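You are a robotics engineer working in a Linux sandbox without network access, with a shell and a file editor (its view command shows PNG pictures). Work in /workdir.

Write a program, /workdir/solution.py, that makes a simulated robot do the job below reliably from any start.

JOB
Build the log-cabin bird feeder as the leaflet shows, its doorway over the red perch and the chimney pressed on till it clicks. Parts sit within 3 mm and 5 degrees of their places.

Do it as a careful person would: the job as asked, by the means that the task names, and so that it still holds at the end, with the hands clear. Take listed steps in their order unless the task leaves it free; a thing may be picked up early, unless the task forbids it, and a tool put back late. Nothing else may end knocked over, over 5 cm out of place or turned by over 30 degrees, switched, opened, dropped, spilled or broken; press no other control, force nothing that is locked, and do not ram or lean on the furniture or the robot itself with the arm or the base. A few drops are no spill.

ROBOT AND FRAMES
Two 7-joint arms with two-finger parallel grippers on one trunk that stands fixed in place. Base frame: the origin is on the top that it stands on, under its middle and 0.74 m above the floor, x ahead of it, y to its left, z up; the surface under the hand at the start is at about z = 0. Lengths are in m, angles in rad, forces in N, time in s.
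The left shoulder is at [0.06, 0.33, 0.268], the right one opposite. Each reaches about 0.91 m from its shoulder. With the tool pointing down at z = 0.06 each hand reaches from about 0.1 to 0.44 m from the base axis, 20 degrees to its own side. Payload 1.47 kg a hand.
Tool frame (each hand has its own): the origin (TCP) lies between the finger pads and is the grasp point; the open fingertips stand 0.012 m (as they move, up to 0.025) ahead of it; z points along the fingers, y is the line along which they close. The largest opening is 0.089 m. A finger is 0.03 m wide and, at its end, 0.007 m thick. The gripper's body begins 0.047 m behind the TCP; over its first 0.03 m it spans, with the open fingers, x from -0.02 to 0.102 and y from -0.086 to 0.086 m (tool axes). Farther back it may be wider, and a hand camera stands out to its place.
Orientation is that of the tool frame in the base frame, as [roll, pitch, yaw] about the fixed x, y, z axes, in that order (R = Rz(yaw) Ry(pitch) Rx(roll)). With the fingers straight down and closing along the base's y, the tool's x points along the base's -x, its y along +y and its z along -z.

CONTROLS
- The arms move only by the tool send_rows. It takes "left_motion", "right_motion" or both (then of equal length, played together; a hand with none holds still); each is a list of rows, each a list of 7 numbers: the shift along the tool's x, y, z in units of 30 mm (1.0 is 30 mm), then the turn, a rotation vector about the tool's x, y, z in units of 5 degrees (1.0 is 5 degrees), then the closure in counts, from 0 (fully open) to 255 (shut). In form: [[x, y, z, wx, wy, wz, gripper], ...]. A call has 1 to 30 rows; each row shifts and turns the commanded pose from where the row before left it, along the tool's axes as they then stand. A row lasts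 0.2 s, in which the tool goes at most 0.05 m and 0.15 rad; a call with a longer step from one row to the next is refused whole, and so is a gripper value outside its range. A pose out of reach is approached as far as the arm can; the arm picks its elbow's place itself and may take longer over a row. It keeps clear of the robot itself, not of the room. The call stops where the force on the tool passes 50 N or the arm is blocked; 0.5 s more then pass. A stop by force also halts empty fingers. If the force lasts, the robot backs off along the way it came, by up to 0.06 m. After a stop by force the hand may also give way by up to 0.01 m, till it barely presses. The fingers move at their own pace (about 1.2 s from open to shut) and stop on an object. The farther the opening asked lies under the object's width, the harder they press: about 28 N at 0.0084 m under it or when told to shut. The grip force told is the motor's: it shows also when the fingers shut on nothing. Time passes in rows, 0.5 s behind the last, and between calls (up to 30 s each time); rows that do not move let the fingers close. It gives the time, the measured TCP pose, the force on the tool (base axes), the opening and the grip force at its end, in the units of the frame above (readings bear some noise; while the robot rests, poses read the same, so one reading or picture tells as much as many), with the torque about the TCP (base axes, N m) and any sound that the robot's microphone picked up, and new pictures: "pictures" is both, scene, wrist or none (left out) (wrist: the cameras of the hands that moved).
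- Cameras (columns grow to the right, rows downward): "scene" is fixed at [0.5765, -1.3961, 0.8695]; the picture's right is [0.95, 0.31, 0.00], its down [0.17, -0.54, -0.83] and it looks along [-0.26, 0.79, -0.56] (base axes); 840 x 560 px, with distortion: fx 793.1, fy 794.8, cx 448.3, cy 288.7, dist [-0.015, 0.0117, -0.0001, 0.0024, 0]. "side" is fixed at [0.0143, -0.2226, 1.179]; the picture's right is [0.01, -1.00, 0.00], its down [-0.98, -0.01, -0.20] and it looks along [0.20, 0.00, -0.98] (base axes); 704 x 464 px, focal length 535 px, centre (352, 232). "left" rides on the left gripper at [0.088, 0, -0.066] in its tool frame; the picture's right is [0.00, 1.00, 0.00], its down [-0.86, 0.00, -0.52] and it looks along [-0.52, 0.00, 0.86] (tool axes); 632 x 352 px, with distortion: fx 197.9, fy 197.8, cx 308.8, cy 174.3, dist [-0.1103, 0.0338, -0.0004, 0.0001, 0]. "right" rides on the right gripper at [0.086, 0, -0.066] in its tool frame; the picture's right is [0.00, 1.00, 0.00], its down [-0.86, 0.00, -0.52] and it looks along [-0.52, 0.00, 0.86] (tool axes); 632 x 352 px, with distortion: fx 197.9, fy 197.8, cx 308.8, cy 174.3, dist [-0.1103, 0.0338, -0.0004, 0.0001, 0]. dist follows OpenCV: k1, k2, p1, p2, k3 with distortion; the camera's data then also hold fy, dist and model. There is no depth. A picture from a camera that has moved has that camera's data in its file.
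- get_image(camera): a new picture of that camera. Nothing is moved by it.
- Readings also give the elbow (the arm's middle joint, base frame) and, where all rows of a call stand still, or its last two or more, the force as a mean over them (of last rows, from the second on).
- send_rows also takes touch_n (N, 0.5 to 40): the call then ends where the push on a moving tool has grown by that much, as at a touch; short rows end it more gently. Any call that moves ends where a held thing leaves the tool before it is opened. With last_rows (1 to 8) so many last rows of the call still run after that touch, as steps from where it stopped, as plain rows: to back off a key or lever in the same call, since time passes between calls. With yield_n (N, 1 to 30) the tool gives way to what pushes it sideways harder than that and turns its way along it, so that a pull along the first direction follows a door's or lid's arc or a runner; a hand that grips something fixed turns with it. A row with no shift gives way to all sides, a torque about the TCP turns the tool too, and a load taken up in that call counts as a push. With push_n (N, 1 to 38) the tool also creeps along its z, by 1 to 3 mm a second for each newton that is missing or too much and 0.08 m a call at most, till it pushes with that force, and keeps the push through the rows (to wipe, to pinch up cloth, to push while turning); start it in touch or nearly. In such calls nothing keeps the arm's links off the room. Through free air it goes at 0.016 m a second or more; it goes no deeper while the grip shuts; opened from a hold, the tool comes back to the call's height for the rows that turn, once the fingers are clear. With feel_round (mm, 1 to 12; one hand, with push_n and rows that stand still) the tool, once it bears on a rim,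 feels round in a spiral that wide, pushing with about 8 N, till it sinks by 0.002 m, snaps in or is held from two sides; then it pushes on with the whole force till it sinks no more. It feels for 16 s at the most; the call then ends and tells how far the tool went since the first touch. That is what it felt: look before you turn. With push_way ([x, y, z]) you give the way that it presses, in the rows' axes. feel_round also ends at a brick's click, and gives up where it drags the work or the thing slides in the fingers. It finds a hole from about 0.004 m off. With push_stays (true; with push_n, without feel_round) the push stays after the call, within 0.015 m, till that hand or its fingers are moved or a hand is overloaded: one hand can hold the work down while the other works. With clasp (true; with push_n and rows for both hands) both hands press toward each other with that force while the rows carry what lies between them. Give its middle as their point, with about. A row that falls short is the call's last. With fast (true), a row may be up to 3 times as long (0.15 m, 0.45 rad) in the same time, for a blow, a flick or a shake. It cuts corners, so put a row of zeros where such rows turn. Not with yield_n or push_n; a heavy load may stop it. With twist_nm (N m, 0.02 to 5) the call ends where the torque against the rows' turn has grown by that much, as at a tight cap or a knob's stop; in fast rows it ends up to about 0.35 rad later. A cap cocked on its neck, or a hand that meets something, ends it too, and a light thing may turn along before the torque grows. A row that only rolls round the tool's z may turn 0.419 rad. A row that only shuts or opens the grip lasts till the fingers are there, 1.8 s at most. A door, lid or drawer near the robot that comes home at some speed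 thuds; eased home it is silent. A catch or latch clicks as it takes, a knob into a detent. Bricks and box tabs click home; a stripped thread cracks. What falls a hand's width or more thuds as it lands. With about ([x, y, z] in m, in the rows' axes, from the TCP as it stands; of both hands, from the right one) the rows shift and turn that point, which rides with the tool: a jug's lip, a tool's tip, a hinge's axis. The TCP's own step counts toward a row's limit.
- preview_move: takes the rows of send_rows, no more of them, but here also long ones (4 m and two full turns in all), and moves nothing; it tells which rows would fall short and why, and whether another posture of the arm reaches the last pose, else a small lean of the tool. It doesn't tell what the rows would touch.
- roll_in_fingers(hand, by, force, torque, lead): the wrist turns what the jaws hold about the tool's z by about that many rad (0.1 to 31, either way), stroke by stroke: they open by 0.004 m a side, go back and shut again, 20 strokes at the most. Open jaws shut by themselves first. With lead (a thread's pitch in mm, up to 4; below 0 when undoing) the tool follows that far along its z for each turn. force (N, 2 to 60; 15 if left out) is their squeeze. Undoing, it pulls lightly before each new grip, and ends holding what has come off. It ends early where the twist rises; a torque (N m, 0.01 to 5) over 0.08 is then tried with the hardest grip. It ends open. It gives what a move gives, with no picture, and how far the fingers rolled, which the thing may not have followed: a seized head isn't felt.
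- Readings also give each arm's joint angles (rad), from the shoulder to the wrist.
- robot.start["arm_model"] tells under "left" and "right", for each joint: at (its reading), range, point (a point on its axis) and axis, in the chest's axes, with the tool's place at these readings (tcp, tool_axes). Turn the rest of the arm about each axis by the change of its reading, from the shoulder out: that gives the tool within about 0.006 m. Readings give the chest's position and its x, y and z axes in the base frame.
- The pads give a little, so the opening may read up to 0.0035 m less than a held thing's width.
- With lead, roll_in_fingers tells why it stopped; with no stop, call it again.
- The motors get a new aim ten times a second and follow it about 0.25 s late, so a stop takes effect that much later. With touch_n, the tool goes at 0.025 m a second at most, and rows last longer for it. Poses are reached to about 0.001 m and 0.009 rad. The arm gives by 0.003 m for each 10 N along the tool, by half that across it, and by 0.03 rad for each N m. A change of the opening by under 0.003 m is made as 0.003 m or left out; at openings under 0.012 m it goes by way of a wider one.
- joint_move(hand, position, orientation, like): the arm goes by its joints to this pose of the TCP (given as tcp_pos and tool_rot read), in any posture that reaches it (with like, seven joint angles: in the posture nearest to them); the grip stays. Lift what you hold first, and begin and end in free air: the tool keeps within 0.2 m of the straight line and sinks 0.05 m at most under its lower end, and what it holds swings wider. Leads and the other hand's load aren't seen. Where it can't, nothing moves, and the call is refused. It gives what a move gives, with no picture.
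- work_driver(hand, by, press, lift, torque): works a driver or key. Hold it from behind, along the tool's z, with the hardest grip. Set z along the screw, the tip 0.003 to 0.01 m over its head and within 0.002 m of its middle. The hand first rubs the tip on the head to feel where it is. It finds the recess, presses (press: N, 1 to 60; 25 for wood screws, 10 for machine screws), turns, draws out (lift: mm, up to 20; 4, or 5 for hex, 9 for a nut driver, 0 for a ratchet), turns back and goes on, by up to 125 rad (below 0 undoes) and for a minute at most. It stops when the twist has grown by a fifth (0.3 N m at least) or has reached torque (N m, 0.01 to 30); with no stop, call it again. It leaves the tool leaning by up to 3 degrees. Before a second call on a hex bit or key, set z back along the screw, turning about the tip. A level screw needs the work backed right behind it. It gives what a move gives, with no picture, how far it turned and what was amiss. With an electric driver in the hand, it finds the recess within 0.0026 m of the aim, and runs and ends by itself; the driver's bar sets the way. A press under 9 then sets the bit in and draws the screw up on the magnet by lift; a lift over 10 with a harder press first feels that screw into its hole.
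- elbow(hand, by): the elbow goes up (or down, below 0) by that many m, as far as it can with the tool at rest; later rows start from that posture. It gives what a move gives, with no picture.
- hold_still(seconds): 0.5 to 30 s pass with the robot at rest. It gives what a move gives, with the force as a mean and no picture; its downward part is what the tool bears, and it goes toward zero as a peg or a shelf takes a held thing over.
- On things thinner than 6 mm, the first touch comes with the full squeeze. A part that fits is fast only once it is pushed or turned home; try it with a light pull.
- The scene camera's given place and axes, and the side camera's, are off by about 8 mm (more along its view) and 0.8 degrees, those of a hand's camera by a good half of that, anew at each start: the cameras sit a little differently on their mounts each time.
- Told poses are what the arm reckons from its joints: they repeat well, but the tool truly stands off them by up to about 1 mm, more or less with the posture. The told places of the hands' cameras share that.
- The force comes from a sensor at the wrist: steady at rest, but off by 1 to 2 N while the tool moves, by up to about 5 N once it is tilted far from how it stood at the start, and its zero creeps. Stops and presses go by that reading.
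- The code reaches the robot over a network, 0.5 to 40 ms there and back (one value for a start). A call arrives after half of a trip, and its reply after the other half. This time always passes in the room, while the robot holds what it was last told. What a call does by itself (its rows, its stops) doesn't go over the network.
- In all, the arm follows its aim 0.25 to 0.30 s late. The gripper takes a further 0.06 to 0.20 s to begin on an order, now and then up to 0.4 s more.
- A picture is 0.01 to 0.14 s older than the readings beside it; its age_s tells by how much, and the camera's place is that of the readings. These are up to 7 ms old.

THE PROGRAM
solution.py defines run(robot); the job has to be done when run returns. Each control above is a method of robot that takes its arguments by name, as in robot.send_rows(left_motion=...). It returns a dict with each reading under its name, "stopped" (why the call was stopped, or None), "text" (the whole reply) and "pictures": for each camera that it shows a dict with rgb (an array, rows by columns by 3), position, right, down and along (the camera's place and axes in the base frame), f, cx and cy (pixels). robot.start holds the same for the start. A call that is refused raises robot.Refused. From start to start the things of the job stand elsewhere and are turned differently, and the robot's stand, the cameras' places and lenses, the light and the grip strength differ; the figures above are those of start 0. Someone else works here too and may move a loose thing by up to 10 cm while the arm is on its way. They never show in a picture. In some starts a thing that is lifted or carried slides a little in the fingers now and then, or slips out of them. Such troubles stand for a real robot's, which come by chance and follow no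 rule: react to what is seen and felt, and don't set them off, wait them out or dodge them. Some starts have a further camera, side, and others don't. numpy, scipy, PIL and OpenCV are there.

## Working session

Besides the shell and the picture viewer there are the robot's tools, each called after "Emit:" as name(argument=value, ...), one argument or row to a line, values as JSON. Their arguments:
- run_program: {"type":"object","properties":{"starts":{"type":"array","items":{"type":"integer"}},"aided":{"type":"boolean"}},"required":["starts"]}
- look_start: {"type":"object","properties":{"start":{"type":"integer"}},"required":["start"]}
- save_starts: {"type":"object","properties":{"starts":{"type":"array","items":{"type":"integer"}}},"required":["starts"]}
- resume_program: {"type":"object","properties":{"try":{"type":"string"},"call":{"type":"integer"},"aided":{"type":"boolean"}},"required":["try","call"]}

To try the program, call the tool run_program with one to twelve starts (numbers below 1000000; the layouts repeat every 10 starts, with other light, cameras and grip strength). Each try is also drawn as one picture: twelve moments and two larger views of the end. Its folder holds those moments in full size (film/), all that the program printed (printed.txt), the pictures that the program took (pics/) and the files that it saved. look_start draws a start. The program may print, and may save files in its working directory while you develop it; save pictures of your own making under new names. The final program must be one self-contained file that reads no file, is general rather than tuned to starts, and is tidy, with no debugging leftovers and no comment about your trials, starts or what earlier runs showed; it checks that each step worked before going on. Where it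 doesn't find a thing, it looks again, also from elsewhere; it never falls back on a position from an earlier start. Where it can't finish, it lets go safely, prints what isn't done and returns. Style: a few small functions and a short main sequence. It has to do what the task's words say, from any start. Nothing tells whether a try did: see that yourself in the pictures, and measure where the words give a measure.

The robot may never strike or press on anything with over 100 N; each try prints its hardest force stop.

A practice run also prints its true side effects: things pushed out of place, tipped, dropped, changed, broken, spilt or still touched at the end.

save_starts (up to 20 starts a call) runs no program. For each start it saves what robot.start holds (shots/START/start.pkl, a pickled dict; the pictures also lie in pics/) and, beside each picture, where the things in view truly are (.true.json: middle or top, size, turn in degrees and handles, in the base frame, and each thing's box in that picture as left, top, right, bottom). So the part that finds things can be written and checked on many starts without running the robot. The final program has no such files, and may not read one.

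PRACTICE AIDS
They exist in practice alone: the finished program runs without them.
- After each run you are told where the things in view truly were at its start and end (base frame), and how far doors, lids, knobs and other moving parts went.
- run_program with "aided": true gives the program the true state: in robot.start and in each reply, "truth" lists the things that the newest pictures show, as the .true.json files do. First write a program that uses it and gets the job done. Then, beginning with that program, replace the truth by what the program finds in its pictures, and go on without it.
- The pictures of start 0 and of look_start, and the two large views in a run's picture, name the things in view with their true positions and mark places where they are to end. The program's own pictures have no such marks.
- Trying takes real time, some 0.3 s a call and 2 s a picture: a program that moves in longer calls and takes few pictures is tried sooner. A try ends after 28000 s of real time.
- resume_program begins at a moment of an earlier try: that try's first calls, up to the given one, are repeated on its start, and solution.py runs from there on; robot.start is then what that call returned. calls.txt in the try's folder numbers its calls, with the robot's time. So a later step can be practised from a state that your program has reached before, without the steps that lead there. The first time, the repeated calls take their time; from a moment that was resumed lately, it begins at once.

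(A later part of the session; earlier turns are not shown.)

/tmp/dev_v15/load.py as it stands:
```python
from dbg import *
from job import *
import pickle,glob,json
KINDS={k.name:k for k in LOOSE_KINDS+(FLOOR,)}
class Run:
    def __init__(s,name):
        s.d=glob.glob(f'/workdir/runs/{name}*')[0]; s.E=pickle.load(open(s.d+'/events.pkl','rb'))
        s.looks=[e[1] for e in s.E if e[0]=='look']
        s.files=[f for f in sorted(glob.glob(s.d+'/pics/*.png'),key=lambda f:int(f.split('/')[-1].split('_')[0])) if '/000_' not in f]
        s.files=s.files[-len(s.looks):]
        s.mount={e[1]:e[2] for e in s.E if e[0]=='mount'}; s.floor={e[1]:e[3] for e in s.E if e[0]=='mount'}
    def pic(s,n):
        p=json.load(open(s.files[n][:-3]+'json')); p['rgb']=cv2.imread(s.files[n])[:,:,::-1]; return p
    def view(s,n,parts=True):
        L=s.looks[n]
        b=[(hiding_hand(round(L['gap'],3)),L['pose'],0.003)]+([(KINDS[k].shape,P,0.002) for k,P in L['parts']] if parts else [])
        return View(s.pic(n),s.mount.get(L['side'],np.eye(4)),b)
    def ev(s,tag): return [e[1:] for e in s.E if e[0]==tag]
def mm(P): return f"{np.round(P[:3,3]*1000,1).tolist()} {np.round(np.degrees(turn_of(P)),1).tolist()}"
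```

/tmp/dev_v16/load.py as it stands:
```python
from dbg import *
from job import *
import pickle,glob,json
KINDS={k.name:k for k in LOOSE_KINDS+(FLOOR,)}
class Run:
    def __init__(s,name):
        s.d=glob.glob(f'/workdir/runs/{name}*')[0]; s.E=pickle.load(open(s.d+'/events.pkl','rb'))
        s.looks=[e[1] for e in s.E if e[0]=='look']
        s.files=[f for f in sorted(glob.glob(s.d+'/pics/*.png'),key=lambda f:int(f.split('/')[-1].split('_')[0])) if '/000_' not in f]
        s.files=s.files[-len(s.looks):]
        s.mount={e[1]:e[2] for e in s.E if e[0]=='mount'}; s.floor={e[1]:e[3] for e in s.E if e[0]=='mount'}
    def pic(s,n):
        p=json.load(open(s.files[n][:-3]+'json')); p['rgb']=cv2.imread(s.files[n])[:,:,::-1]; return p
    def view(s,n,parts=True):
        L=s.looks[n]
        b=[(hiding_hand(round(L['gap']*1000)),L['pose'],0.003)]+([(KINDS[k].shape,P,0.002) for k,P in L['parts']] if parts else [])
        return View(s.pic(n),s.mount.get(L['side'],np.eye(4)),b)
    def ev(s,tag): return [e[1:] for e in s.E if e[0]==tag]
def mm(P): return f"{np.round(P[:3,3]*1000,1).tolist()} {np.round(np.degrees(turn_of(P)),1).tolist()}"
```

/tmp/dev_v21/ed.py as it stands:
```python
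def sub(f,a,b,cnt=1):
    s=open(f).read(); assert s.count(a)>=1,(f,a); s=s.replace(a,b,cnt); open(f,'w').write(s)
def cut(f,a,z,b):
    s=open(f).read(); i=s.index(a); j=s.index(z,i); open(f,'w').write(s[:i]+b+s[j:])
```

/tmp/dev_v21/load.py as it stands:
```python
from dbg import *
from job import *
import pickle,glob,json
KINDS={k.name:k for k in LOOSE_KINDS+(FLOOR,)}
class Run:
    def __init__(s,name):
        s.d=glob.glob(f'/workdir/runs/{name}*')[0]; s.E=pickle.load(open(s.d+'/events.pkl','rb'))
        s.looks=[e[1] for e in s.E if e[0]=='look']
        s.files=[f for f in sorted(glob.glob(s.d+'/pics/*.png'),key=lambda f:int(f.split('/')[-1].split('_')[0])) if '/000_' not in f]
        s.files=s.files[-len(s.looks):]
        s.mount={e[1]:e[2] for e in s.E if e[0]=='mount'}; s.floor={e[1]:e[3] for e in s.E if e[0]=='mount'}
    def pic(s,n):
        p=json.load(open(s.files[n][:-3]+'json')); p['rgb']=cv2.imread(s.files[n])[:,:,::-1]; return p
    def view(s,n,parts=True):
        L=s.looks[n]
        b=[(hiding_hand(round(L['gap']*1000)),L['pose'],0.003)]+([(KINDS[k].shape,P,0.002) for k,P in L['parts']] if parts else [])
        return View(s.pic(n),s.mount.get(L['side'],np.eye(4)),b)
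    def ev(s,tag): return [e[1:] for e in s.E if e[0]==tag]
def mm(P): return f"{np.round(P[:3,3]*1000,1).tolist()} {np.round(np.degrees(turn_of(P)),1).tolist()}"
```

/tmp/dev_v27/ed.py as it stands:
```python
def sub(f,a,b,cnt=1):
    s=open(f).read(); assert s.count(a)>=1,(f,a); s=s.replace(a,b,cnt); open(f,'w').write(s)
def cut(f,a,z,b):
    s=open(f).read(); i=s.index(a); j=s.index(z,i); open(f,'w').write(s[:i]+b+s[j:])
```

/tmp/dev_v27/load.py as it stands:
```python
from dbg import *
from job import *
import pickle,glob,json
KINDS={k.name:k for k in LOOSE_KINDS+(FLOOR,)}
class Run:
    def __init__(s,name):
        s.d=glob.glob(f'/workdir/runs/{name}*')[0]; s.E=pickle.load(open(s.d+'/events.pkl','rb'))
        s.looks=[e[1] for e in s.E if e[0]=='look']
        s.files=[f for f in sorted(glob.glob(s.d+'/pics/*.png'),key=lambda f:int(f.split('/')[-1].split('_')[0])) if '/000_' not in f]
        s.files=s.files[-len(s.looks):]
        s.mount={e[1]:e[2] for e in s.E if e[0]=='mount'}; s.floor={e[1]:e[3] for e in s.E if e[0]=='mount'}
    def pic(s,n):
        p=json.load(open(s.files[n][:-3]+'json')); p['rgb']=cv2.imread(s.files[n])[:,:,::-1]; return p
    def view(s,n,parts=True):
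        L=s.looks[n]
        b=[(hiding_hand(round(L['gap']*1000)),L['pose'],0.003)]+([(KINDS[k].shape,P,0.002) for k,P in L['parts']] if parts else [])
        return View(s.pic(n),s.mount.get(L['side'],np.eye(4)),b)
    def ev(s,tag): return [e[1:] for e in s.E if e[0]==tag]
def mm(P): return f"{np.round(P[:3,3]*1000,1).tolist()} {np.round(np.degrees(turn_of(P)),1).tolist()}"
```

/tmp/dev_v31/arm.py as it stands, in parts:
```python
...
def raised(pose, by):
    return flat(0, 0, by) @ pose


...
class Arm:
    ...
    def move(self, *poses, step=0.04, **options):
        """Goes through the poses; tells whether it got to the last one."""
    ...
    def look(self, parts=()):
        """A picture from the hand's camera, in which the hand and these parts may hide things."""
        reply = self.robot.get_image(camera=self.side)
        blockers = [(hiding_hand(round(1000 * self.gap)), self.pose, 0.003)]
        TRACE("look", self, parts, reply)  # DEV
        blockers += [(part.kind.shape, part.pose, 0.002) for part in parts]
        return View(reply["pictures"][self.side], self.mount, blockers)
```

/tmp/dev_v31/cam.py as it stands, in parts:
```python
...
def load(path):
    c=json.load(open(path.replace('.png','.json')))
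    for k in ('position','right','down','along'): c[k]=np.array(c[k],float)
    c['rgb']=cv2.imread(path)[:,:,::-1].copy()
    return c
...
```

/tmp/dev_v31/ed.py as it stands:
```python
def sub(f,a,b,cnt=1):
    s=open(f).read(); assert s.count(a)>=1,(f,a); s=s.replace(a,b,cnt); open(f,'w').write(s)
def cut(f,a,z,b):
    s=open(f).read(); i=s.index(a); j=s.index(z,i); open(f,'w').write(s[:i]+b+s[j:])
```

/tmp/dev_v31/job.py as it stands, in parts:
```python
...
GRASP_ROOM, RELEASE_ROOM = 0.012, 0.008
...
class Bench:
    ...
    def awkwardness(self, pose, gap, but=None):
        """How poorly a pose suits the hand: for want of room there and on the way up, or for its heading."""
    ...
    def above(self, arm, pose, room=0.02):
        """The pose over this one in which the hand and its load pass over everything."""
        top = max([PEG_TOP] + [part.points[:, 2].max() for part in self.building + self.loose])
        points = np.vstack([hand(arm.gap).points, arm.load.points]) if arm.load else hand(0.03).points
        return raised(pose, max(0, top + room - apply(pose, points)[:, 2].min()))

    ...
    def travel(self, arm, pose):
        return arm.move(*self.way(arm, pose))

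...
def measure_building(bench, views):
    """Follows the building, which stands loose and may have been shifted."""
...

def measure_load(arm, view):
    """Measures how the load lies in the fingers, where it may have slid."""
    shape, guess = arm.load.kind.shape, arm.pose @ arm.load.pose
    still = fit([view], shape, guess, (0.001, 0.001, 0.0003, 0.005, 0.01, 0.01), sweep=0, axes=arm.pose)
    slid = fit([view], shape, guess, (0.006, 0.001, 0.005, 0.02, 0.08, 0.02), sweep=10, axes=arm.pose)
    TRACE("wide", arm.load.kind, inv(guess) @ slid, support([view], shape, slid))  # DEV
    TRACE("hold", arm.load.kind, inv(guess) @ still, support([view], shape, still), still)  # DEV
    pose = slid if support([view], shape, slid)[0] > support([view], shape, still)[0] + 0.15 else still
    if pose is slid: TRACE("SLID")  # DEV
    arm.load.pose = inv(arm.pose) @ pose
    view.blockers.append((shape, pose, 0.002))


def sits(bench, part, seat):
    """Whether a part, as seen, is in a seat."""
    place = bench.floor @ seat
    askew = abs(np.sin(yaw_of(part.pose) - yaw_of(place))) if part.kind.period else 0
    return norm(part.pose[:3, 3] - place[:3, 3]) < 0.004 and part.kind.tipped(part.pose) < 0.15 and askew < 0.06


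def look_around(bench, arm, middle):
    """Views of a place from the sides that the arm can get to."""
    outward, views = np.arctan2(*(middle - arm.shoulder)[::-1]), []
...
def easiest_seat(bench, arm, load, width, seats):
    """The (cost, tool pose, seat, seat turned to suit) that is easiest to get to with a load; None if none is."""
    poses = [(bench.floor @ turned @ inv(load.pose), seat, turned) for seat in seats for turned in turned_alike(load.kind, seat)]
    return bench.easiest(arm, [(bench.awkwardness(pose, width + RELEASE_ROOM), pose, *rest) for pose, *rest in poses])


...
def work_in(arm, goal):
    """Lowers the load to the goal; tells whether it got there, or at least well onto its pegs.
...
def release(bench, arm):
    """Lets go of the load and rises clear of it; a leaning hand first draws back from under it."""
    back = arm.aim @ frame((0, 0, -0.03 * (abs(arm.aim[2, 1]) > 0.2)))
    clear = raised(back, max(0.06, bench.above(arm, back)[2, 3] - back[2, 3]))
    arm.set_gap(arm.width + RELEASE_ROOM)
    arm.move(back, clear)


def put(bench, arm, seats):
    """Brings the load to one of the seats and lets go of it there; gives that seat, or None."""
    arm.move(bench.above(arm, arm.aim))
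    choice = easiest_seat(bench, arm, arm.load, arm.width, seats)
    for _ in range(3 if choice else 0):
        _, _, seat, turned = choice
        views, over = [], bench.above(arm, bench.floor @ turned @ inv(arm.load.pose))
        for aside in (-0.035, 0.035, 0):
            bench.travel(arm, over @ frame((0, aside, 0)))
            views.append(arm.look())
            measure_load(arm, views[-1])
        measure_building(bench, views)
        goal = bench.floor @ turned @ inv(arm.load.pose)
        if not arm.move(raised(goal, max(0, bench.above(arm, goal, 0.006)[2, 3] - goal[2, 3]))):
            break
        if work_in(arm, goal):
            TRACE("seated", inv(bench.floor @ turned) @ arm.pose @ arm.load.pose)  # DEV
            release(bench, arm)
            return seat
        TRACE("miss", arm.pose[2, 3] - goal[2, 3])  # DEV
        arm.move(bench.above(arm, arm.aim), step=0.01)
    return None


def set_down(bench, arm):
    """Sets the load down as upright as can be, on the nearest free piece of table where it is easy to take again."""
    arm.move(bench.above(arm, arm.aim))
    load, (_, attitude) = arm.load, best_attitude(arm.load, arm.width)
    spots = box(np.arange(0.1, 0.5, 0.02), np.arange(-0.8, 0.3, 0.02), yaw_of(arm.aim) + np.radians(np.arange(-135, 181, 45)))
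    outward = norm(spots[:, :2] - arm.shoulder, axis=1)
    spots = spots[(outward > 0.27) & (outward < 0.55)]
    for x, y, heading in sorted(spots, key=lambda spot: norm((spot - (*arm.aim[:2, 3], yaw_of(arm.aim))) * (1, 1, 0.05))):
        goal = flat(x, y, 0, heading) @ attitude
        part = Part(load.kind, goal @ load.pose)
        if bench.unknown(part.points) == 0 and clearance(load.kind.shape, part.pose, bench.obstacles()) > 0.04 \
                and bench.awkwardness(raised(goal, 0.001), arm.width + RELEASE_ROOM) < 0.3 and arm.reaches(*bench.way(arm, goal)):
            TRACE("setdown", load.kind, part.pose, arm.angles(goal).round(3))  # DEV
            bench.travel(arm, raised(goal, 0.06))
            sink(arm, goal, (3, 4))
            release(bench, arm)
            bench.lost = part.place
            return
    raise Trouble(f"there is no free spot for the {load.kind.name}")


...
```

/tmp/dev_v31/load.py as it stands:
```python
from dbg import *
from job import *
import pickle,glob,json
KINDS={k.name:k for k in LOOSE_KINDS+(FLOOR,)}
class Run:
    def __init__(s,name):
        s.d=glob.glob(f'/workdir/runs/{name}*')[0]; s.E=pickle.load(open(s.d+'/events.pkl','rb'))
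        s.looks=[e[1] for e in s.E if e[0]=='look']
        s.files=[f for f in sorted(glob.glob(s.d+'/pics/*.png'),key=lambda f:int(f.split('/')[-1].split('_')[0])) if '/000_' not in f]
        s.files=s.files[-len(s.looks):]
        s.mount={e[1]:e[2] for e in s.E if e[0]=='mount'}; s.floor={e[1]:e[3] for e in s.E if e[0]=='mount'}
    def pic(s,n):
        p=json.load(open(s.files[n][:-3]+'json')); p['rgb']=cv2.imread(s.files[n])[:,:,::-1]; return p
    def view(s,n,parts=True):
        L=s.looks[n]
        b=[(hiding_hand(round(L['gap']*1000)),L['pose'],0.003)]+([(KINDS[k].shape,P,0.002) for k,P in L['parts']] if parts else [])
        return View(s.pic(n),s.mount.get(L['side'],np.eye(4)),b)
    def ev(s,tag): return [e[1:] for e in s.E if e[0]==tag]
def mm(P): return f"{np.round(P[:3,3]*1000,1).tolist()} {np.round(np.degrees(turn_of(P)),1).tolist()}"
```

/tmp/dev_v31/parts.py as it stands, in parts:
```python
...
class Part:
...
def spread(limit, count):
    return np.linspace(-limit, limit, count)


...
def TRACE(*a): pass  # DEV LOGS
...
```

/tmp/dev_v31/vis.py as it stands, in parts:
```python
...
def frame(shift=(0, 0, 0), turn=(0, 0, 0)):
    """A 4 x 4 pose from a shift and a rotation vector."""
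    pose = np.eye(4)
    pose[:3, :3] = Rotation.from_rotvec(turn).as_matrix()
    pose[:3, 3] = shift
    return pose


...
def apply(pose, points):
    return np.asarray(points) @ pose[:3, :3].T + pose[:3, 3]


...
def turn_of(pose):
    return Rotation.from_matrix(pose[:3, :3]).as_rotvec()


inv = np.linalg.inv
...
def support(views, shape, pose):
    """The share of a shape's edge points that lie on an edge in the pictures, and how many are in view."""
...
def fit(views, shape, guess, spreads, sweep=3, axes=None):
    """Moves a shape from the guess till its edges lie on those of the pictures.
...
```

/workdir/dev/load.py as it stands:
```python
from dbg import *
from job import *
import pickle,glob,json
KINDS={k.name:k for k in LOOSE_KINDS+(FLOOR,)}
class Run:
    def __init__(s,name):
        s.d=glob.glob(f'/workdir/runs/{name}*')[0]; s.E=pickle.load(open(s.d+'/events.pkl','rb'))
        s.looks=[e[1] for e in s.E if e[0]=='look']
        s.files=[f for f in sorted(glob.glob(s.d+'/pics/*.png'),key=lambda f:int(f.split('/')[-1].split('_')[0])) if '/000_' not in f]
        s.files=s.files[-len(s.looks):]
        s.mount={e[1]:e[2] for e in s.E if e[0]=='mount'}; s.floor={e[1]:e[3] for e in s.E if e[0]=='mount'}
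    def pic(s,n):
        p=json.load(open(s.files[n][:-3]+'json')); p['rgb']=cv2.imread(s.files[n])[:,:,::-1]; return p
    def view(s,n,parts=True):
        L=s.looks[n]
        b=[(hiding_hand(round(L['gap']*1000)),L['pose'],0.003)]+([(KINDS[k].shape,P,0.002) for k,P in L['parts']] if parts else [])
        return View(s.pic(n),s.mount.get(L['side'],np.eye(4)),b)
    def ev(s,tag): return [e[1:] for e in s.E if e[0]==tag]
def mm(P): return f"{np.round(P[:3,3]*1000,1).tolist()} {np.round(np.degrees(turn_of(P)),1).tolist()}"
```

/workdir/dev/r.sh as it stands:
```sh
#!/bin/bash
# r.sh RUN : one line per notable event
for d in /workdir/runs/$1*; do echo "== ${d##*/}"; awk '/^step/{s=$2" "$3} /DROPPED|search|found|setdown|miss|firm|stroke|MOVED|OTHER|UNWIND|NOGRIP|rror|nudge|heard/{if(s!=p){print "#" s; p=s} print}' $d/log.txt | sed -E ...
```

```bash
cd /workdir; dev/r.sh 032
```

```text
== 032_start33

seed cup; 87.6 l n4 left ['heard: thud']; DROPPED ; search 3; search 4; search 4; 249.7 l n0 UNWIND; search 4; search 4; search 2; OTHER ARM ; search 4; search 4; found seed cup [297,-189,54] [-18,176,2] 3.0949 [0.8767 219]; search 4; setdown seed cup [459,-181,24] [-10,100,91] [ 0.46 -0.18 0.044 -2.001 -0.5 -0. ]; search 4; found seed cup [460,-186,23] [-31,91,73] 1.5400 [0.7391 276]; setdown seed cup [486,-46,0] [-2,0,95] [ 0.48 -0.06 0.026 1.16 1.1 -0. ]; 639.5 r n0 UNWIND; search 4; found seed cup [487,-46,0] [0,0,0] 0.0000 [0.7628 312];
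long log; DROPPED ; search 4; found long log [313,-15,6] [-56,-0,-0] 0.9908 [0.7184 728]; stroke long log(313,-15,6,0) [ 0.313 0.002 0.047 -1.571 0. -0. ] [ 0.313 -0.047 0.047 -1.; search 4; found long log [313,-18,0] [0,0,0] 0.0000 [0.8620 732];
short log; 912.2 r n8 SABOTAGE ['heard: thud']; DROPPED ; search 4; found short log [313,-329,28] [-13,-52,116] 0.7845 [0.8627 590]; setdown short log [456,-275,5] [-35,-31,79] [ 0.44 -0.34 0.036 1.452 0.35 0. ]; search 4; found short log [456,-277,0] [0,0,79] 0.0000 [0.9408 659];
door block; NOGRIP ; search 4; found door block [360,191,0] [0,0,-84] 0.0000 [0.9509 285];
long log; setdown long log [299,60,0] [0,0,0] [ 0.3 0.06 0.037 0. -0. -0. ]; search 4; found long log [300,59,0] [0,0,-0] 0.0000 [0.8599 735]; nudge; firm 0.0141;
gable [0,; nudge;
chimney [0,; 1536.3 l n0 UNWIND; 1553.0 l n6 SABOTAGE ['heard: thud,thud']; DROPPED ; search 4; search 4; search 4; search 4; found chimney [217,22,15] [113,44,121] 1.5721 [0.8012 342]; setdown chimney [253,12,1] [0,-1,123] [ 0.24 0.02 0.025 -0.516 1.1 -0. ]; search 4; found chimney [255,13,0] [0,0,41] 0.0000 [0.9649 313]; 1858.6 l n10 {'push_n': 22} ['heard: snap'];
== 032_start34

door block; 277.0 l n14 SABOTAGE ['heard: thud']; DROPPED ; search 4; found door block [263,-109,0] [0,0,102] 0.0000 [0.8905 283];
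short log; 424.9 r n3 SABOTAGE ['heard: thud']; DROPPED ; search 4; found short log [141,-492,0] [0,0,124] 0.0000 [0.9244 595];
long log; 525.1 l n3 SABOTAGE ['heard: thud']; DROPPED ; search 4; found long log [267,28,0] [0,0,176] 0.0000 [0.8533 736]; nudge;
gable [0,; firm 0.0068;
chimney [0,; nudge; nudge; nudge; nudge; nudge; nudge; nudge; nudge; nudge; nudge; nudge; nudge; miss 0.0193; nudge; nudge; nudge; nudge; nudge; nudge; nudge; nudge; nudge; nudge; nudge; nudge; miss 0.0192; setdown chimney [306,-82,0] [0,0,-22] [ 0.3 -0.08 0.038 -0.395 -0.05 -0. ]; search 4; found chimney [300,-78,0] [-0,-0,-102] 0.0000 [0.9574 305]; 951.4 l n10 {'push_n': 22} ['heard: snap'];
== 032_start35

short log; 186.4 r n14 SABOTAGE ['heard: thud']; DROPPED ; search 4; found short log [306,-200,47] [87,-2,-2] 1.5345 [0.7090 591]; NOGRIP ; search 4; found short log [306,-200,47] [88,-2,-2] 1.5493 [0.7938 582]; setdown short log [301,-71,12] [89,-2,-2] [ 0.28 -0.08 0.029 -0.053 -0. -0. ]; search 4; found short log [301,-71,10] [-3,-121,130] 1.5023 [0.8949 647]; stroke short log(301,-72,11,177) [ 0.3 -0.091 0.047 -1.623 0. -0. ] [ 0.303 -0.042 0.047 ; search 4; found short log [305,-57,0] [0,0,176] 0.0000 [0.9405 655];
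long log; 558.3 l n4 left ['heard: thud']; DROPPED ; search 4; found long log [283,-136,0] [0,0,1] 0.0000 [0.8456 641];
short log; 678.4 r n3 SABOTAGE ['heard: thud']; DROPPED ; search 4; found short log [239,-452,0] [0,0,-74] 0.0000 [0.9319 617];
long log; stroke long log(284,-137,0,1) [ 0.284 -0.137 0.043 1.588 0. 0. ] [ 0.283 -0.087 0.043 1.5; search 4; found long log [285,-92,0] [0,0,-1] 0.0000 [0.8020 687];
gable [0,; DROPPED ; search 4; found gable [360,-661,0] [0,0,-1] 0.0000 [0.9923 517];
roof [0,; DROPPED ; search 4; search 4; search 4; search 4; search 4; 1254.5 r n0 UNWIND; search 4; search 4; search 3; search 2; OTHER ARM ; search 2; search 4; search 4; search 4; search 4; search 4; search 2;
== 032_start36

long log; NOGRIP ; search 4; found long log [175,-83,0] [0,0,4] 0.0000 [0.7890 673]; DROPPED ; search 4; found long log [352,-214,26] [-48,-68,91] 1.2769 [0.8194 620]; setdown long log [164,-107,12] [-76,-13,15] [ 0.22 -0.08 0.037 -2.815 0.25 -0. ]; search 4; found long log [163,-110,10] [-83,-13,15] 1.4768 [0.7898 742]; stroke long log(164,-110,11,18) [ 0.158 -0.092 0.047 -1.248 0. -0. ] [ 0.173 -0.139 0.047; search 2; found long log [167,-118,0] [0,0,19] 0.0000 [0.8726 369];
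short log; DROPPED ; search 4; found short log [277,-390,7] [-1,-77,-160] 0.8939 [0.6364 462]; NOGRIP ; search 4; found short log [277,-391,12] [-1,-102,-145] 1.2265 [0.7396 530]; setdown short log [448,-259,10] [55,-55,-75] [ 0.44 -0.26 0.041 1.589 -0. -0. ]; search 4; found short log [431,-260,11] [60,61,74] 1.3741 [0.8700 654]; stroke short log(432,-261,12,91) [ 0.451 -0.261 0.047 0.016 -0. -0. ] [ 0.402 -0.261 0.04; search 4; found short log [421,-261,0] [0,0,91] 0.0000 [0.9426 679];
door block; MOVED ;
short log; 839.9 r n9 SABOTAGE ['heard: thud']; DROPPED ; search 4; found short log [227,-469,10] [70,66,66] 1.5639 [0.9058 616]; stroke short log(228,-470,11,86) [ 0.247 -0.471 0.047 -0.072 0. -0. ] [ 0.198 -0.468 0.04; search 4; found short log [217,-469,0] [0,0,85] 0.0000 [0.9767 645];
long log; nudge;
chimney [0,; nudge; nudge; 1207.7 l n10 {'push_n': 12} ['heard: snap'];
== 032_start37

short log; 180.5 r n3 SABOTAGE ['heard: thud']; DROPPED ; search 4; found short log [186,-484,0] [0,0,98] 0.0000 [0.9286 532]; DROPPED ; search 4; found short log [416,-267,18] [24,12,172] 0.3127 [0.8816 583]; search 4; found short log [416,-268,18] [-9,16,-5] 0.3344 [0.8361 653]; setdown short log [445,-233,2] [-6,-3,83] [ 0.44 -0.26 0.029 1.453 0.5 -0. ]; search 4; found short log [443,-233,0] [-0,-0,-97] 0.0000 [0.8498 659];
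door block; NOGRIP ; search 4; found door block [271,194,0] [0,0,-8] 0.0000 [0.8246 285];
short log; setdown short log [125,-628,0] [0,-0,-80] [ 0.12 -0.6 0.033 -1.4 -0.45 -0. ]; search 4; found short log [86,-634,3] [39,40,83] 0.8965 [0.8061 660]; stroke short log(86,-634,4,90) [ 0.103 -0.634 0.047 0.006 -0. -0. ] [ 0.054 -0.635 0.047 ; search 4; found short log [75,-635,0] [0,0,90] 0.0000 [0.8909 678];
long log; 868.8 l n0 UNWIND; nudge;
chimney [0,; 998.1 l n0 UNWIND; 1032.3 l n10 {'push_n': 12} ['heard: snap'];
== 032_start38

seed cup; 86.3 l n2 SABOTAGE ['heard: thud']; DROPPED ; search 4; found seed cup [328,230,0] [0,0,-6] 0.0000 [0.7628 312];
long log; DROPPED ; 236.7 l n0 UNWIND; search 4; found long log [306,-74,9] [7,-116,-130] 1.4554 [0.7885 728]; stroke long log(306,-75,9,-173) [ 0.304 -0.056 0.047 -1.452 0. -0. ] [ 0.31 -0.105 0.047 ; 287.2 l n0 UNWIND; search 4; found long log [303,-75,0] [-0,-0,-171] 0.0000 [0.8202 734];
door block; 470.0 l n0 UNWIND;
short log; DROPPED ; search 4; found short log [186,-682,0] [0,0,-86] 0.0000 [0.9347 659];
long log; 693.9 l n0 UNWIND; 707.6 l n4 left ['heard: thud']; DROPPED ; search 4; found long log [339,147,0] [0,0,172] 0.0000 [0.7918 730];
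gable [0,; firm 0.0044; nudge;
roof [0,; DROPPED ; search 4; found roof [376,-513,0] [0,0,89] 0.0000 [0.8668 1486]; nudge; nudge; nudge; nudge; nudge; nudge; nudge; nudge; nudge; nudge; nudge; nudge; miss 0.0100;
chimney [0,; 998.1 l n0 UNWIND; 1037.3 l n10 {'push_n': 22} ['heard: snap'];
```

```bash
cd /workdir; f() { awk -v k="$2" '$0 ~ "^step "k {n++} n==1' runs/$1/log.txt | grep -E "near|wide|hold|floor|SLID|touch_n|nudge|miss|seated|check" | sed -E 's/stopped in //; s/\((left|right) hand\): //; s/, /,/g; s/ gap.*TOUCH/ TOUCH/; s/\{.touch_n.: ([0-9]+)\}/t\1/; s/(hold .*\] \[0\.[0-9]+ [0-9]+\]) .*/\1/' | cut -c1-150; }; f 032_start34 chimney | head -24; grep -A3 "check roof" runs/032_start34/log.txt | cut -c1-150;  awk '/^step chimney/{n++} n==2' runs/032_start34/log.txt | grep -E "near|wide|hold|floor|SLID|touch_n|seated|check" | cut -c1-170
```

```text
  740.1 l n15 t4 p[0.354,0.2282,0.0372,-0.393,-0.004,-0.0006] F[0.1,-0.1,0.2] T[0.02,0.0,-0.02] gap 0.0452 0.1   off [0.8,0.1,0.8] [-0.0,-0.2,0.0]
 near chimney [-0.0006  0.0007] [0.9180 61] [352.6,229.3,0.0] [0.0,0.0,-22.5]
 wide chimney [-3.4,-4.1,0.9] [-0.5,6.5,0.0] [0.3182 66]
 hold chimney [0.7,-0.3,-0.1] [0.0,0.0,0.0] [0.2899 69]
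 wide chimney [-0.2,-1.3,-2.3] [-0.5,-2.7,-0.0] [0.2609 69]
 hold chimney [-0.1,-0.4,0.0] [0.0,-0.0,-0.0] [0.2647 68]
 wide chimney [-2.3,-2.8,-1.8] [-0.4,1.3,-0.0] [0.2836 67]
 hold chimney [-0.1,0.2,-0.0] [-0.0,0.0,-0.0] [0.2941 68]
 floor [-1.2,0.2,0.0] [0.0,0.0,0.1] [0.8492 0]
  754.0 l n5 t4 p[0.3074,-0.2614,0.2627,-0.403,0.005,0.0004] F[0.0,-0.1,0.4] T[0.03,-0.05,-0.02] TOUCH' 
  755.1 l n5 t6 p[0.3074,-0.2617,0.2627,-0.403,0.005,0.0004] F[-0.2,0.2,0.9] T[0.03,-0.04,-0.02] TOUCH' 
 nudge [-1.20000000e-03  1.46957616e-19] 0.0196
  757.1 l n6 t4 p[0.3065,-0.2613,0.2626,-0.403,0.005,-0.0006] F[0.7,0.1,0.8] T[-0.01,-0.03,-0.02] TOUCH' 
  758.3 l n5 t6 p[0.3063,-0.2609,0.2627,-0.402,0.01,-0.0056] F[0.1,0.3,0.6] T[0.0,-0.06,-0.02] TOUCH' 
 nudge [0.0012 0.    ] 0.0196
  760.4 l n6 t4 p[0.308,-0.2619,0.2625,-0.402,0.01,-0.0056] F[-1.3,0.6,0.4] T[0.01,-0.06,-0.02] TOUCH' 
  761.5 l n5 t6 p[0.308,-0.2618,0.2625,-0.402,0.01,-0.0056] F[-0.8,0.5,0.8] T[0.0,-0.08,-0.02] TOUCH' 
 nudge [-0.0006      0.00103923] 0.0194
  763.5 l n6 t4 p[0.3074,-0.2606,0.2626,-0.401,0.005,-0.0006] F[0.1,0.4,0.8] T[-0.02,-0.04,-0.01] TOUCH' 
  764.7 l n5 t6 p[0.3073,-0.2604,0.2626,-0.401,0.011,-0.0056] F[-0.1,0.3,0.9] T[0.02,-0.04,-0.02] TOUCH' 
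 nudge [ 0.0006     -0.00103923] 0.0195
  766.8 l n6 t4 p[0.307,-0.2625,0.2624,-0.401,0.01,-0.0016] F[0.0,0.3,0.4] T[0.05,-0.07,-0.02] TOUCH' 
  767.9 l n5 t6 p[0.3071,-0.2625,0.2624,-0.401,0.01,-0.0016] F[0.1,0.5,0.6] T[0.02,-0.06,-0.02] TOUCH' 
 nudge [-0.0006     -0.00103923] 0.0193
 check roof [-0.6, 0.0, 0.0] [0.0, 0.0, 0.1] [0.9676 309]
 floor [0.0, -0.7, 0.0] [0.0, 0.0, 0.1] [0.9883 0]
  729.8 r n14  p[0.4209, -0.6198, 0.2992, -1.0, -0.005, -0.0016] F[-0.3, 0.4, 0.3] T[-0.04, -0.06, -0.01] gap 0.0405 0.1   off [0.3, -0.9, 0.8] [-0.1,
step chimney [0.0, 0.0, 205.6] [0.0, 0.0, 0.0]
  923.1 l n14 {'touch_n': 4} p[0.3016, -0.0792, 0.0381, -0.225, -0.0, -0.0006] F[-0.1, -0.2, 0.2] T[0.06, -0.03, 0.0] gap 0.0452 0.1   off [0.5, 0.2, -0.1] [-0.0, -0.0, 0
 near chimney [-0.0009 -0.0004] [0.9516 62] [300.3, -79.3, 0.0] [0.0, 0.0, -12.6]
 wide chimney [1.5, -0.4, 0.7] [-0.0, -0.5, 0.0] [0.9559 68]
 hold chimney [0.7, -0.4, 0.1] [-0.0, -0.2, 0.0] [0.9565 69] [320.5, -226.8, 240.6] [-0.1, -0.2, -22.7]
 wide chimney [0.7, -0.0, 0.8] [-0.0, -0.4, -0.0] [0.9559 68]
 hold chimney [-0.0, 0.0, 0.2] [-0.0, -0.2, 0.0] [0.9559 68] [292.2, -290.2, 240.3] [-0.1, -0.4, -22.7]
 wide chimney [0.7, 0.1, 0.7] [0.1, 0.0, -0.0] [0.9265 68]
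 hold chimney [0.1, 0.0, 0.1] [-0.0, 0.0, 0.0] [0.8841 69] [306.7, -258.2, 240.3] [-0.1, -0.4, -23.2]
 floor [0.4, 0.2, 0.0] [0.0, 0.0, -0.1] [0.8926 0]
  937.5 l n5 {'touch_n': 4} p[0.3069, -0.2585, 0.2452, -0.405, 0.002, -0.0016] F[0.0, 0.4, 0.2] T[-0.02, -0.02, -0.01] gap 0.0336 27.8 stopped in row 5 (left hand): TOUCH
  938.6 l n2 {'touch_n': 6} p[0.307, -0.2589, 0.2452, -0.405, 0.002, -0.0016] F[0.0, 0.7, 0.8] T[-0.01, -0.01, 0.0] gap 0.0336 28.3 stopped in row 2 (left hand): TOUCH' 
 seated [0.3, -0.4, 1.7] [-0.0, -0.4, -0.1]
 check chimney [-1.2, -0.1, 0.0] [0.0, 0.0, 0.0] [0.8841 69]
 floor [-0.8, 0.0, 0.0] [0.0, 0.0, 0.0] [0.8459 0]
  946.2 l n7 {'touch_n': 3} p[0.3054, -0.2591, 0.2711, -0.4, -0.002, 0.0006] F[0.1, 0.3, 0.6] T[0.02, -0.05, -0.01] gap 0.0 20.8 stopped in row 7 (left hand): TOUCH' 
```

```bash
cd /workdir; f() { awk -v k="$2" -v m=$3 '$0 ~ "^step "k {n++} n==m' runs/$1/log.txt | grep -E "look#|near|wide|hold|floor|SLID|miss|seated|check" | sed -E 's/, /,/g; s/(hold .*\] \[0\.[0-9]+ [0-9]+\]) .*/\1/' | cut -c1-110; }; f 032_start38 roof 2 | tr '\n' ';'; echo; f 032_start34 chimney 1 | grep look | tr '\n' ';'; cat dev/show.py; cat dev/dbg.py | head -40
```

```text
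  look#133 right;  look#134 right; near roof [0.0002 0.0005] [0.8158 76] [375.8,-513.8,0.0] [-0.0,-0.0,-90.4];  look#135 right; wide roof [-1.5,-3.9,-1.5] [-1.7,-0.6,-0.4] [0.4131 259]; hold roof [-0.0,-1.5,-0.1] [0.1,0.0,0.1] [0.1290 248]; SLID ;  look#136 right; wide roof [0.2,1.3,-2.4] [0.4,-0.1,-0.1] [0.5038 260]; hold roof [-0.3,0.4,-0.2] [-0.1,-0.4,-0.3] [0.4517 259];  look#137 right; wide roof [0.7,1.3,-3.1] [0.8,0.6,0.2] [0.4769 260]; hold roof [0.2,-0.0,-0.1] [-0.0,-0.2,-0.1] [0.4054 259]; miss 0.0100;  look#138 right; wide roof [2.6,-0.6,-5.0] [-0.8,-0.7,0.4] [0.5364 261]; hold roof [1.4,-0.8,-0.1] [-0.2,-0.3,0.5] [0.3050 259]; SLID ;  look#139 right; wide roof [0.1,1.2,-3.0] [0.8,0.6,0.4] [0.9537 259]; hold roof [-0.5,-0.1,0.1] [0.1,0.3,0.1] [0.5598 259]; SLID ;  look#140 right; wide roof [0.0,0.3,-0.1] [-0.1,-0.0,0.0] [0.9228 259]; hold roof [0.0,0.3,-0.1] [-0.1,-0.0,0.0] [0.9266 259]; seated [-0.7,-0.3,-0.8] [-0.1,-0.0,0.2];  look#141 right; check roof [0.2,0.3,0.0] [0.0,0.0,0.1] [0.9462 316]; floor [-0.3,0.2,0.0] [0.0,0.0,0.1] [0.9714 0];  look#142 left;  look#143 left; near chimney [-0.0005  0.0003] [0.9836 61] [493.8,190.3,0.0] [0.0,0.0,-22.4];  look#144 left; wide chimney [1.1,-0.3,0.7] [-0.1,-0.2,-0.0] [0.9254 67]; hold chimney [0.1,-0.2,0.1] [0.0,0.1,0.0] [0.9403 67];  look#145 left; wide chimney [0.5,-0.3,0.4] [-0.2,-0.3,0.0] [0.9701 67]; hold chimney [0.1,-0.2,0.1] [-0.0,-0.1,0.0] [0.9552 67];  look#146 left; wide chimney [0.5,0.2,0.6] [-0.1,-0.2,0.0] [0.9552 67]; hold chimney [-0.1,0.3,0.2] [-0.0,-0.0,0.0] [0.9552 67]; floor [0.7,-0.9,0.0] [0.0,0.0,0.0] [0.8901 0]; seated [-0.3,-0.0,1.6] [-0.1,0.1,0.3];  look#147 left; check chimney [-0.9,0.1,0.0] [0.0,0.0,0.1] [0.8696 69]; floor [-0.2,-0.1,0.0] [0.0,0.0,-0.0] [0.8325 0];
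  look#123 left;  look#124 left;  look#125 left;  look#126 left;  look#127 left;  look#128 left;  look#129 left;  look#130 left;  look#131 left;  look#132 left;  look#133 left;  look#134 left;  look#135 left;  look#136 left;  look#137 left;import sys
from load import *
r=Run(sys.argv[1]); ns=[int(a) for a in sys.argv[4:]]
mont([r.files[n] for n in ns],int(sys.argv[2]),'/workdir/v/a.png',float(sys.argv[3]),[str(n) for n in ns])
from vis import *
from scipy.optimize import least_squares
from mont import mont
np.set_printoptions(precision=4,suppress=True,linewidth=200)
def draw(view,items,scale=3,crop=True,pad=15,rgb=None,meas=True):
    im=cv2.resize(np.clip(view.rgb if rgb is None else rgb,0,255).astype(np.uint8)[:,:,::-1],None,fx=scale,fy=scale,interpolation=cv2.INTER_CUBIC); allp=[]
    for shape,pose in items:
        m=match_edges(view,shape,pose,2.0)
        if not len(m[0]): continue
        px=view.project(apply(pose,m[0])); allp.append(px); e=edge_misses(view,m,pose)
        for p,w,ee in zip(px,m[3],e):
            c=(0,255,0) if (abs(ee)<1 and w>0.02) else (255,0,255)
            cv2.circle(im,tuple(np.rint(((p+.5)*scale-.5)*16).astype(int)),14,c,-1,cv2.LINE_AA,4)
    if crop and allp:
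        a=np.vstack(allp); lo=np.maximum((a.min(0)-pad)*scale,0).astype(int); hi=((a.max(0)+pad)*scale).astype(int)
        im=im[lo[1]:hi[1],lo[0]:hi[0]]
    return im

def score(views,shape,pose):
    tot=0;W=0
    for v in views:
        ch=shape.visible_edges(apply(inv(pose),v.pose[:3,3])); ch=ch[v.shows(apply(pose,shape.points[ch]))]
        if not len(ch): continue
        px=v.project(apply(pose,shape.points[ch])); ah=(v.project(apply(pose,shape.points[ch]+0.01*shape.along[ch]))-px)*100
        l=norm(ah,axis=1)+1e-9; n=ah[:,::-1]*(1,-1)/l[:,None]
        side=n[:,::-1]*(1,-1)
        a=v.colours(px+0.75*n); b=v.colours(px-0.75*n); c=v.colours(px)
        tot+=(norm(a-b,axis=1)/150)@l; W+=l.sum()
    return tot,W
def tune(make,par,data,keys,step=0.0005,n=5):
    for k in keys:
        vals=par[k]+step*np.arange(-n,n+1); sc=[]
        for x in vals:
            S=make(**{**par,k:x}); r=np.array([score(V,S,P) for V,P in data]).sum(0); sc.append(r[0]/r[1])
        sc=np.array(sc); i=int(sc.argmax()); x=vals[i]
        if 0<i<2*n: x+=step*0.5*(sc[i-1]-sc[i+1])/(sc[i-1]-2*sc[i]+sc[i+1])
        par[k]=x
    print({k:round(float(par[k])*1000,1) for k in keys},round(sc.max(),4))
```

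```bash
cd /workdir/dev; python3 - <<'E'
from load import *
a=Run('032_start34'); b=Run('032_start38')
ims=[cv2.imread(f)[90:330,170:450] for f in (a.files[124],a.files[125],a.files[127])]+[cv2.resize(cv2.imread(b.files[n])[20:350,120:505],(280,240)) for n in (134,135,140)]
cv2.imwrite('/workdir/v/a.png',cv2.resize(np.vstack([np.hstack(ims[:3]),np.hstack(ims[3:])]),None,fx=1.3,fy=1.3,interpolation=cv2.INTER_CUBIC))
E
```

```text
(no output)
```

View /workdir/v/a.png

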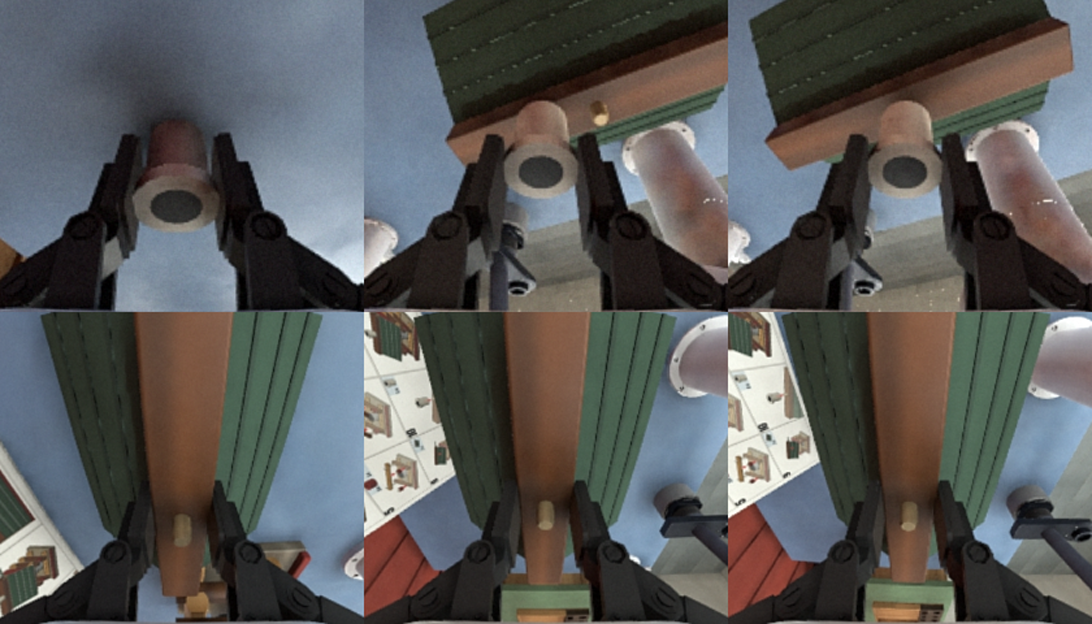

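```bash
cd /workdir/dev; python3 - <<'E'
from ed import *
cut('job.py','def measure_load','def sits(','''def measure_load(arm, view):
    """Measures how the load lies in the fingers, where it may have slid or swung down; tells whether it is seen."""
    shape, pads = arm.load.kind.shape, arm.pose @ frame((0, 0, 0.015))
    within = inv(pads) @ arm.pose @ arm.load.pose
    pose = fit([view], shape, pads @ within, (0.001, 0.001, 0.0003, 0.005, 0.01, 0.01), sweep=0, axes=pads)
    best = support([view], shape, pose)[0] + 0.12
    TRACE("hold", arm.load.kind, inv(pads @ within) @ pose, support([view], shape, pose), pose)  # DEV
    for swing, drop in product(sorted(spread(0.6, 13), key=abs), np.arange(0, 0.021, 0.004)):
        if best > (0.65 if abs(swing) > 0.05 else 0.92):
            break
        axes = raised(pads, -drop) @ frame(turn=(0, swing, 0))
        slid = fit([view], shape, axes @ within, (0.004, 0.0005, 0.004, 0.01, 0.08, 0.01), sweep=4, axes=axes)
        share = support([view], shape, slid)[0]
        if share > max(best, 0.55):
            best, pose = share, slid
            TRACE("SLID", inv(pads @ within) @ pose, share)  # DEV
    arm.load.pose = inv(arm.pose) @ pose
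    view.blockers.append((shape, pose, 0.002))
    return best > 0.55


''')
E
cat > m1.py <<'E'
import sys,time,types
from load import *
import job
from multiprocessing import Pool
def one(name):
    r=Run(name); out=[]; arm=None
    if any(e[0]=='step' and e[2][0]=='TOSS' for e in r.E): return []
    for e in r.E:
        if e[0]=='step': arm=None
        if e[0]=='seated' and arm: out[-1]['z']=(e[2][0][2,3],); arm=None
        if e[0]!='hold': continue
        kind=KINDS[e[2][0]]; T=r.looks[e[1]]['pose']; guess=e[2][-1]@inv(e[2][1])
        if arm is None: arm=types.SimpleNamespace(load=Part(kind,inv(T)@guess)); first=arm.load.pose; out.append(dict(name=name,kind=kind.name,n=e[1],rows=[],z=None))
        arm.pose=T; v=r.view(e[1],False); t=time.process_time(); ok=measure_load(arm,v); del v.blockers[-1]
        c=apply(first,(0,0,kind.core)); d=apply(arm.load.pose,(0,0,kind.core))-c
        out[-1]['rows'].append((ok,support([v],kind.shape,T@arm.load.pose)[0],*(d*1000),np.degrees(turn_of(arm.load.pose@inv(first))[1]),time.process_time()-t))
    return out
if __name__=='__main__':
    names=[n.split('/')[-1] for a in sys.argv[1:] for n in sorted(glob.glob(f'/workdir/runs/{a}*'))]
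    R=sum(Pool(2).map(one,names),[]); pickle.dump(R,open('/tmp/m1.pkl','wb'))
    A=np.vstack([r['rows'] for r in R]); print(len(A),'not seen',(A[:,0]==0).sum(),'support pct',np.percentile(A[:,1],[0,1,5,25,50]).round(2),'cpu mean/max',A[:,-1].mean().round(2),A[:,-1].max().round(1))
    for r in R:
        a=np.array(r['rows'])
        if not a[:,0].all() or np.abs(a[:,2:5]).max()>2.2 or np.abs(a[:,5]).max()>2.5:
            print(r['name'],r['kind'],r['n'],' | '.join(f"{x[1]:.2f} {x[2]:.1f},{x[3]:.1f},{x[4]:.1f} {x[5]:.0f}°" for x in a[:4]))
E
time python3 m1.py 031 032
```

```text
487 not seen 0 support pct [0.75 0.79 0.83 0.89 0.93] cpu mean/max 0.03 0.3
031_start30 door block 58 0.92 -1.2,0.2,-4.7 -2° | 0.98 -0.9,0.3,-4.7 -2° | 0.96 -1.2,0.3,-4.7 -2°
031_start31 seed cup 17 0.94 -0.9,0.3,3.7 0° | 0.96 -1.0,0.2,3.6 0° | 0.96 -0.6,0.4,3.6 0°
031_start31 long log 77 0.95 -0.6,1.0,4.1 1° | 0.98 -0.4,0.5,4.1 1° | 0.95 -0.7,0.5,4.0 1°
031_start31 gable 95 0.93 -3.7,0.3,8.4 5° | 0.94 -3.6,0.1,8.4 5° | 1.00 -3.9,0.3,8.3 5°
031_start31 roof 107 0.86 -0.2,0.3,0.2 0° | 0.88 -0.1,-0.1,0.3 0° | 0.87 -0.2,0.2,5.5 0°
032_start33 short log 144 0.90 -0.4,0.3,0.1 0° | 0.94 0.1,0.7,2.5 -0° | 0.95 0.4,0.5,2.6 -0°
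032_start33 long log 161 0.98 -0.7,0.3,2.8 1° | 0.94 -0.8,0.4,2.7 1° | 0.98 -0.9,0.6,5.1 2°
032_start34 door block 47 0.94 0.5,0.1,-3.1 -1° | 0.92 0.6,0.1,-3.1 -1° | 0.94 0.8,0.6,-3.1 -1°
032_start34 gable 107 0.98 -0.4,0.5,6.2 1° | 0.86 -0.2,0.4,6.2 1° | 0.90 -0.3,0.3,6.1 1°
032_start34 chimney 125 0.90 1.6,0.3,17.0 1° | 0.94 1.3,0.7,17.0 1° | 0.94 1.4,0.3,17.0 1° | 0.94 1.4,0.3,17.1 0°
032_start36 gable 137 0.98 -0.2,0.5,3.0 0° | 0.94 -0.4,0.6,2.9 0° | 0.94 -0.1,0.6,3.0 0°
032_start36 chimney 155 0.90 1.3,0.5,5.8 1° | 1.00 1.5,0.6,5.9 1° | 0.96 1.5,0.5,5.9 1°
032_start38 seed cup 23 0.82 -0.4,0.3,7.1 0° | 0.80 0.0,0.1,7.2 0° | 0.82 -0.0,0.6,7.3 0°
032_start38 gable 117 0.92 -0.8,0.5,5.2 0° | 0.90 -0.4,0.4,5.3 0° | 0.95 -0.5,0.4,5.2 0°
032_start38 roof 135 0.93 -0.1,0.3,10.4 0° | 0.93 -0.1,0.4,10.2 0° | 0.91 0.1,0.3,10.4 0° | 0.95 0.1,0.8,9.8 1°
real	0m12.793s
user	0m19.541s
sys	0m0.423s
```

```bash
cd /workdir/dev; python3 - <<'E'
from ed import *
sub('job.py','''    for swing, drop in product(sorted(spread(0.6, 13), key=abs), np.arange(0, 0.021, 0.004)):''','''    for swing, drop in product(sorted(spread(0.6, 13), key=abs), sorted(np.arange(-0.008, 0.021, 0.004), key=abs)):''')
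cut('job.py','def put(','def set_down(','''def line_up(bench, arm, seat):
    """Measures the load and the building from three places over a seat; tells whether the load was seen."""
    views, over = [], bench.above(arm, bench.floor @ seat @ inv(arm.load.pose))
    for aside in (-0.035, 0.035, 0):
        bench.travel(arm, over @ frame((0, aside, 0)))
        views.append(arm.look())
        seen = measure_load(arm, views[-1])
    measure_building(bench, views)
    return seen


def put(bench, arm, seats):
    """Brings the load to one of the seats and lets go of it there; gives that seat, or None."""
    for _ in range(3):
        arm.move(bench.above(arm, arm.aim), step=0.025)
        measure_load(arm, arm.look())
        choice = easiest_seat(bench, arm, arm.load, arm.width, seats)
        if not choice or not line_up(bench, arm, choice[3]):
            break
        goal = bench.floor @ choice[3] @ inv(arm.load.pose)
        entry = raised(goal, max(0, bench.above(arm, goal, 0.006)[2, 3] - goal[2, 3]))
        if bench.awkwardness(goal, arm.width + RELEASE_ROOM) < np.inf and arm.move(entry) and work_in(arm, goal):
            TRACE("seated", inv(bench.floor @ choice[3]) @ arm.pose @ arm.load.pose)  # DEV
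            release(bench, arm)
            return choice[2]
        TRACE("miss", arm.pose[2, 3] - goal[2, 3])  # DEV
    return None


''')
E
cd ..; grep -n -A22 "DROPPED" runs/032_start33/log.txt | head -40 | sed -E 's/ F\[.*//' | cut -c1-130 | grep -v "^[0-9]*-  [0-9.]* l n"; grep -B3 -m1 DROPPED runs/032_start33/log.txt | cut -c1-100;  grep -B6 DROPPED runs/032_start35/log.txt | tail -7 | cut -c1-150; grep "search roof" runs/032_start35/log.txt | head -3
```

```text
59: DROPPED 
61-  preview [0.26, -0.279, 0.25, -3.496, 0.0, -0.0]  short: row 14, 15, 16, 17, 18 (row 14: the arm would meet the other arm; sho
62-  preview [0.213, -0.261, 0.25, -3.496, -0.2, 0.0]  short: row 10, 11, 12, 13, 14, 15, 16, 17, 18, 19 (row 10: the arm would me
64-  look#18 left
66-  look#19 left
68-  look#20 left
69- floor [0.6, 0.2, 0.0] [0.0, 0.0, -0.1] [0.8359 0]
70-  seen [] n=15
71-  seen [short log(234,-466,0,93) short log(162,-464,0,106)] n=15
72-  seen [short log(233,-465,0,93) short log(161,-463,0,106)] n=15
73- search seed cup [0.306, -0.296] views 3
76-  look#21 left
78-  look#22 left
80-  look#23 left
--
355: DROPPED 
359-  look#76 left
361-  look#77 left
363-  look#78 left
365-  look#79 left
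366- floor [-0.1, 0.3, 0.0] [0.0, 0.0, -0.1] [0.8211 0]
367-  seen [] n=13
368-  seen [] n=13
369-  seen [chimney(505,50,0,0)] n=13
370-  seen [chimney(505,50,0,0)] n=13
 wide seed cup [-0.8, -0.4, -0.9] [0.0, -0.4, -0.1] [0.9167 48]
 hold seed cup [-0.1, -0.4, -0.4] [0.0, -0.4, -0.0] [0.9362 47] [305.5, -226.9, 154.2] [-0.1, -0.5, 
  87.6 l n4  p[0.3064, -0.296, 0.1891, -0.003, 0.002, 0.0016] F[-0.6, 0.0, -0.3] T[-0.01, -0.08, -0.
 DROPPED 
  1018.5 r n14 {'touch_n': 4} p[0.4152, -0.5171, 0.0891, -1.559, -0.0, -0.0016] F[0.5, 0.6, 0.1] T[-0.08, 0.1, 0.0] gap 0.044 0.0   off [-0.9, -0.3, -
  1019.9 r n1  p[0.4151, -0.5171, 0.089, -1.557, 0.0, 0.0004] F[-0.4, 0.7, 0.9] T[-0.27, -0.02, -0.04] gap 0.032 23.8  
  look#141 right
 near roof [0.0004 0.0003] [0.6939 49] [414.6, -517.6, 0.0] [0.0, 0.0, -89.3]
  1021.7 r n6  p[0.4142, -0.5172, 0.2948, -1.559, 0.0, 0.0016] F[0.9, 0.8, -2.1] T[-0.1, 0.14, -0.01] gap 0.032 24.3   off [-0.4, 0.8, 0.1] [0.1, -0.0
  1023.6 r n6 SABOTAGE p[0.3683, -0.3569, 0.2937, -1.567, 0.003, 0.0056] F[1.1, 0.5, -0.1] T[-0.04, 0.17, -0.01] gap 0.0524 0.0  
 DROPPED 
 search roof [0.368, -0.357] views 4
 search roof [0.42, -0.25] views 4
 search roof [0.42, -0.5] views 4
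```

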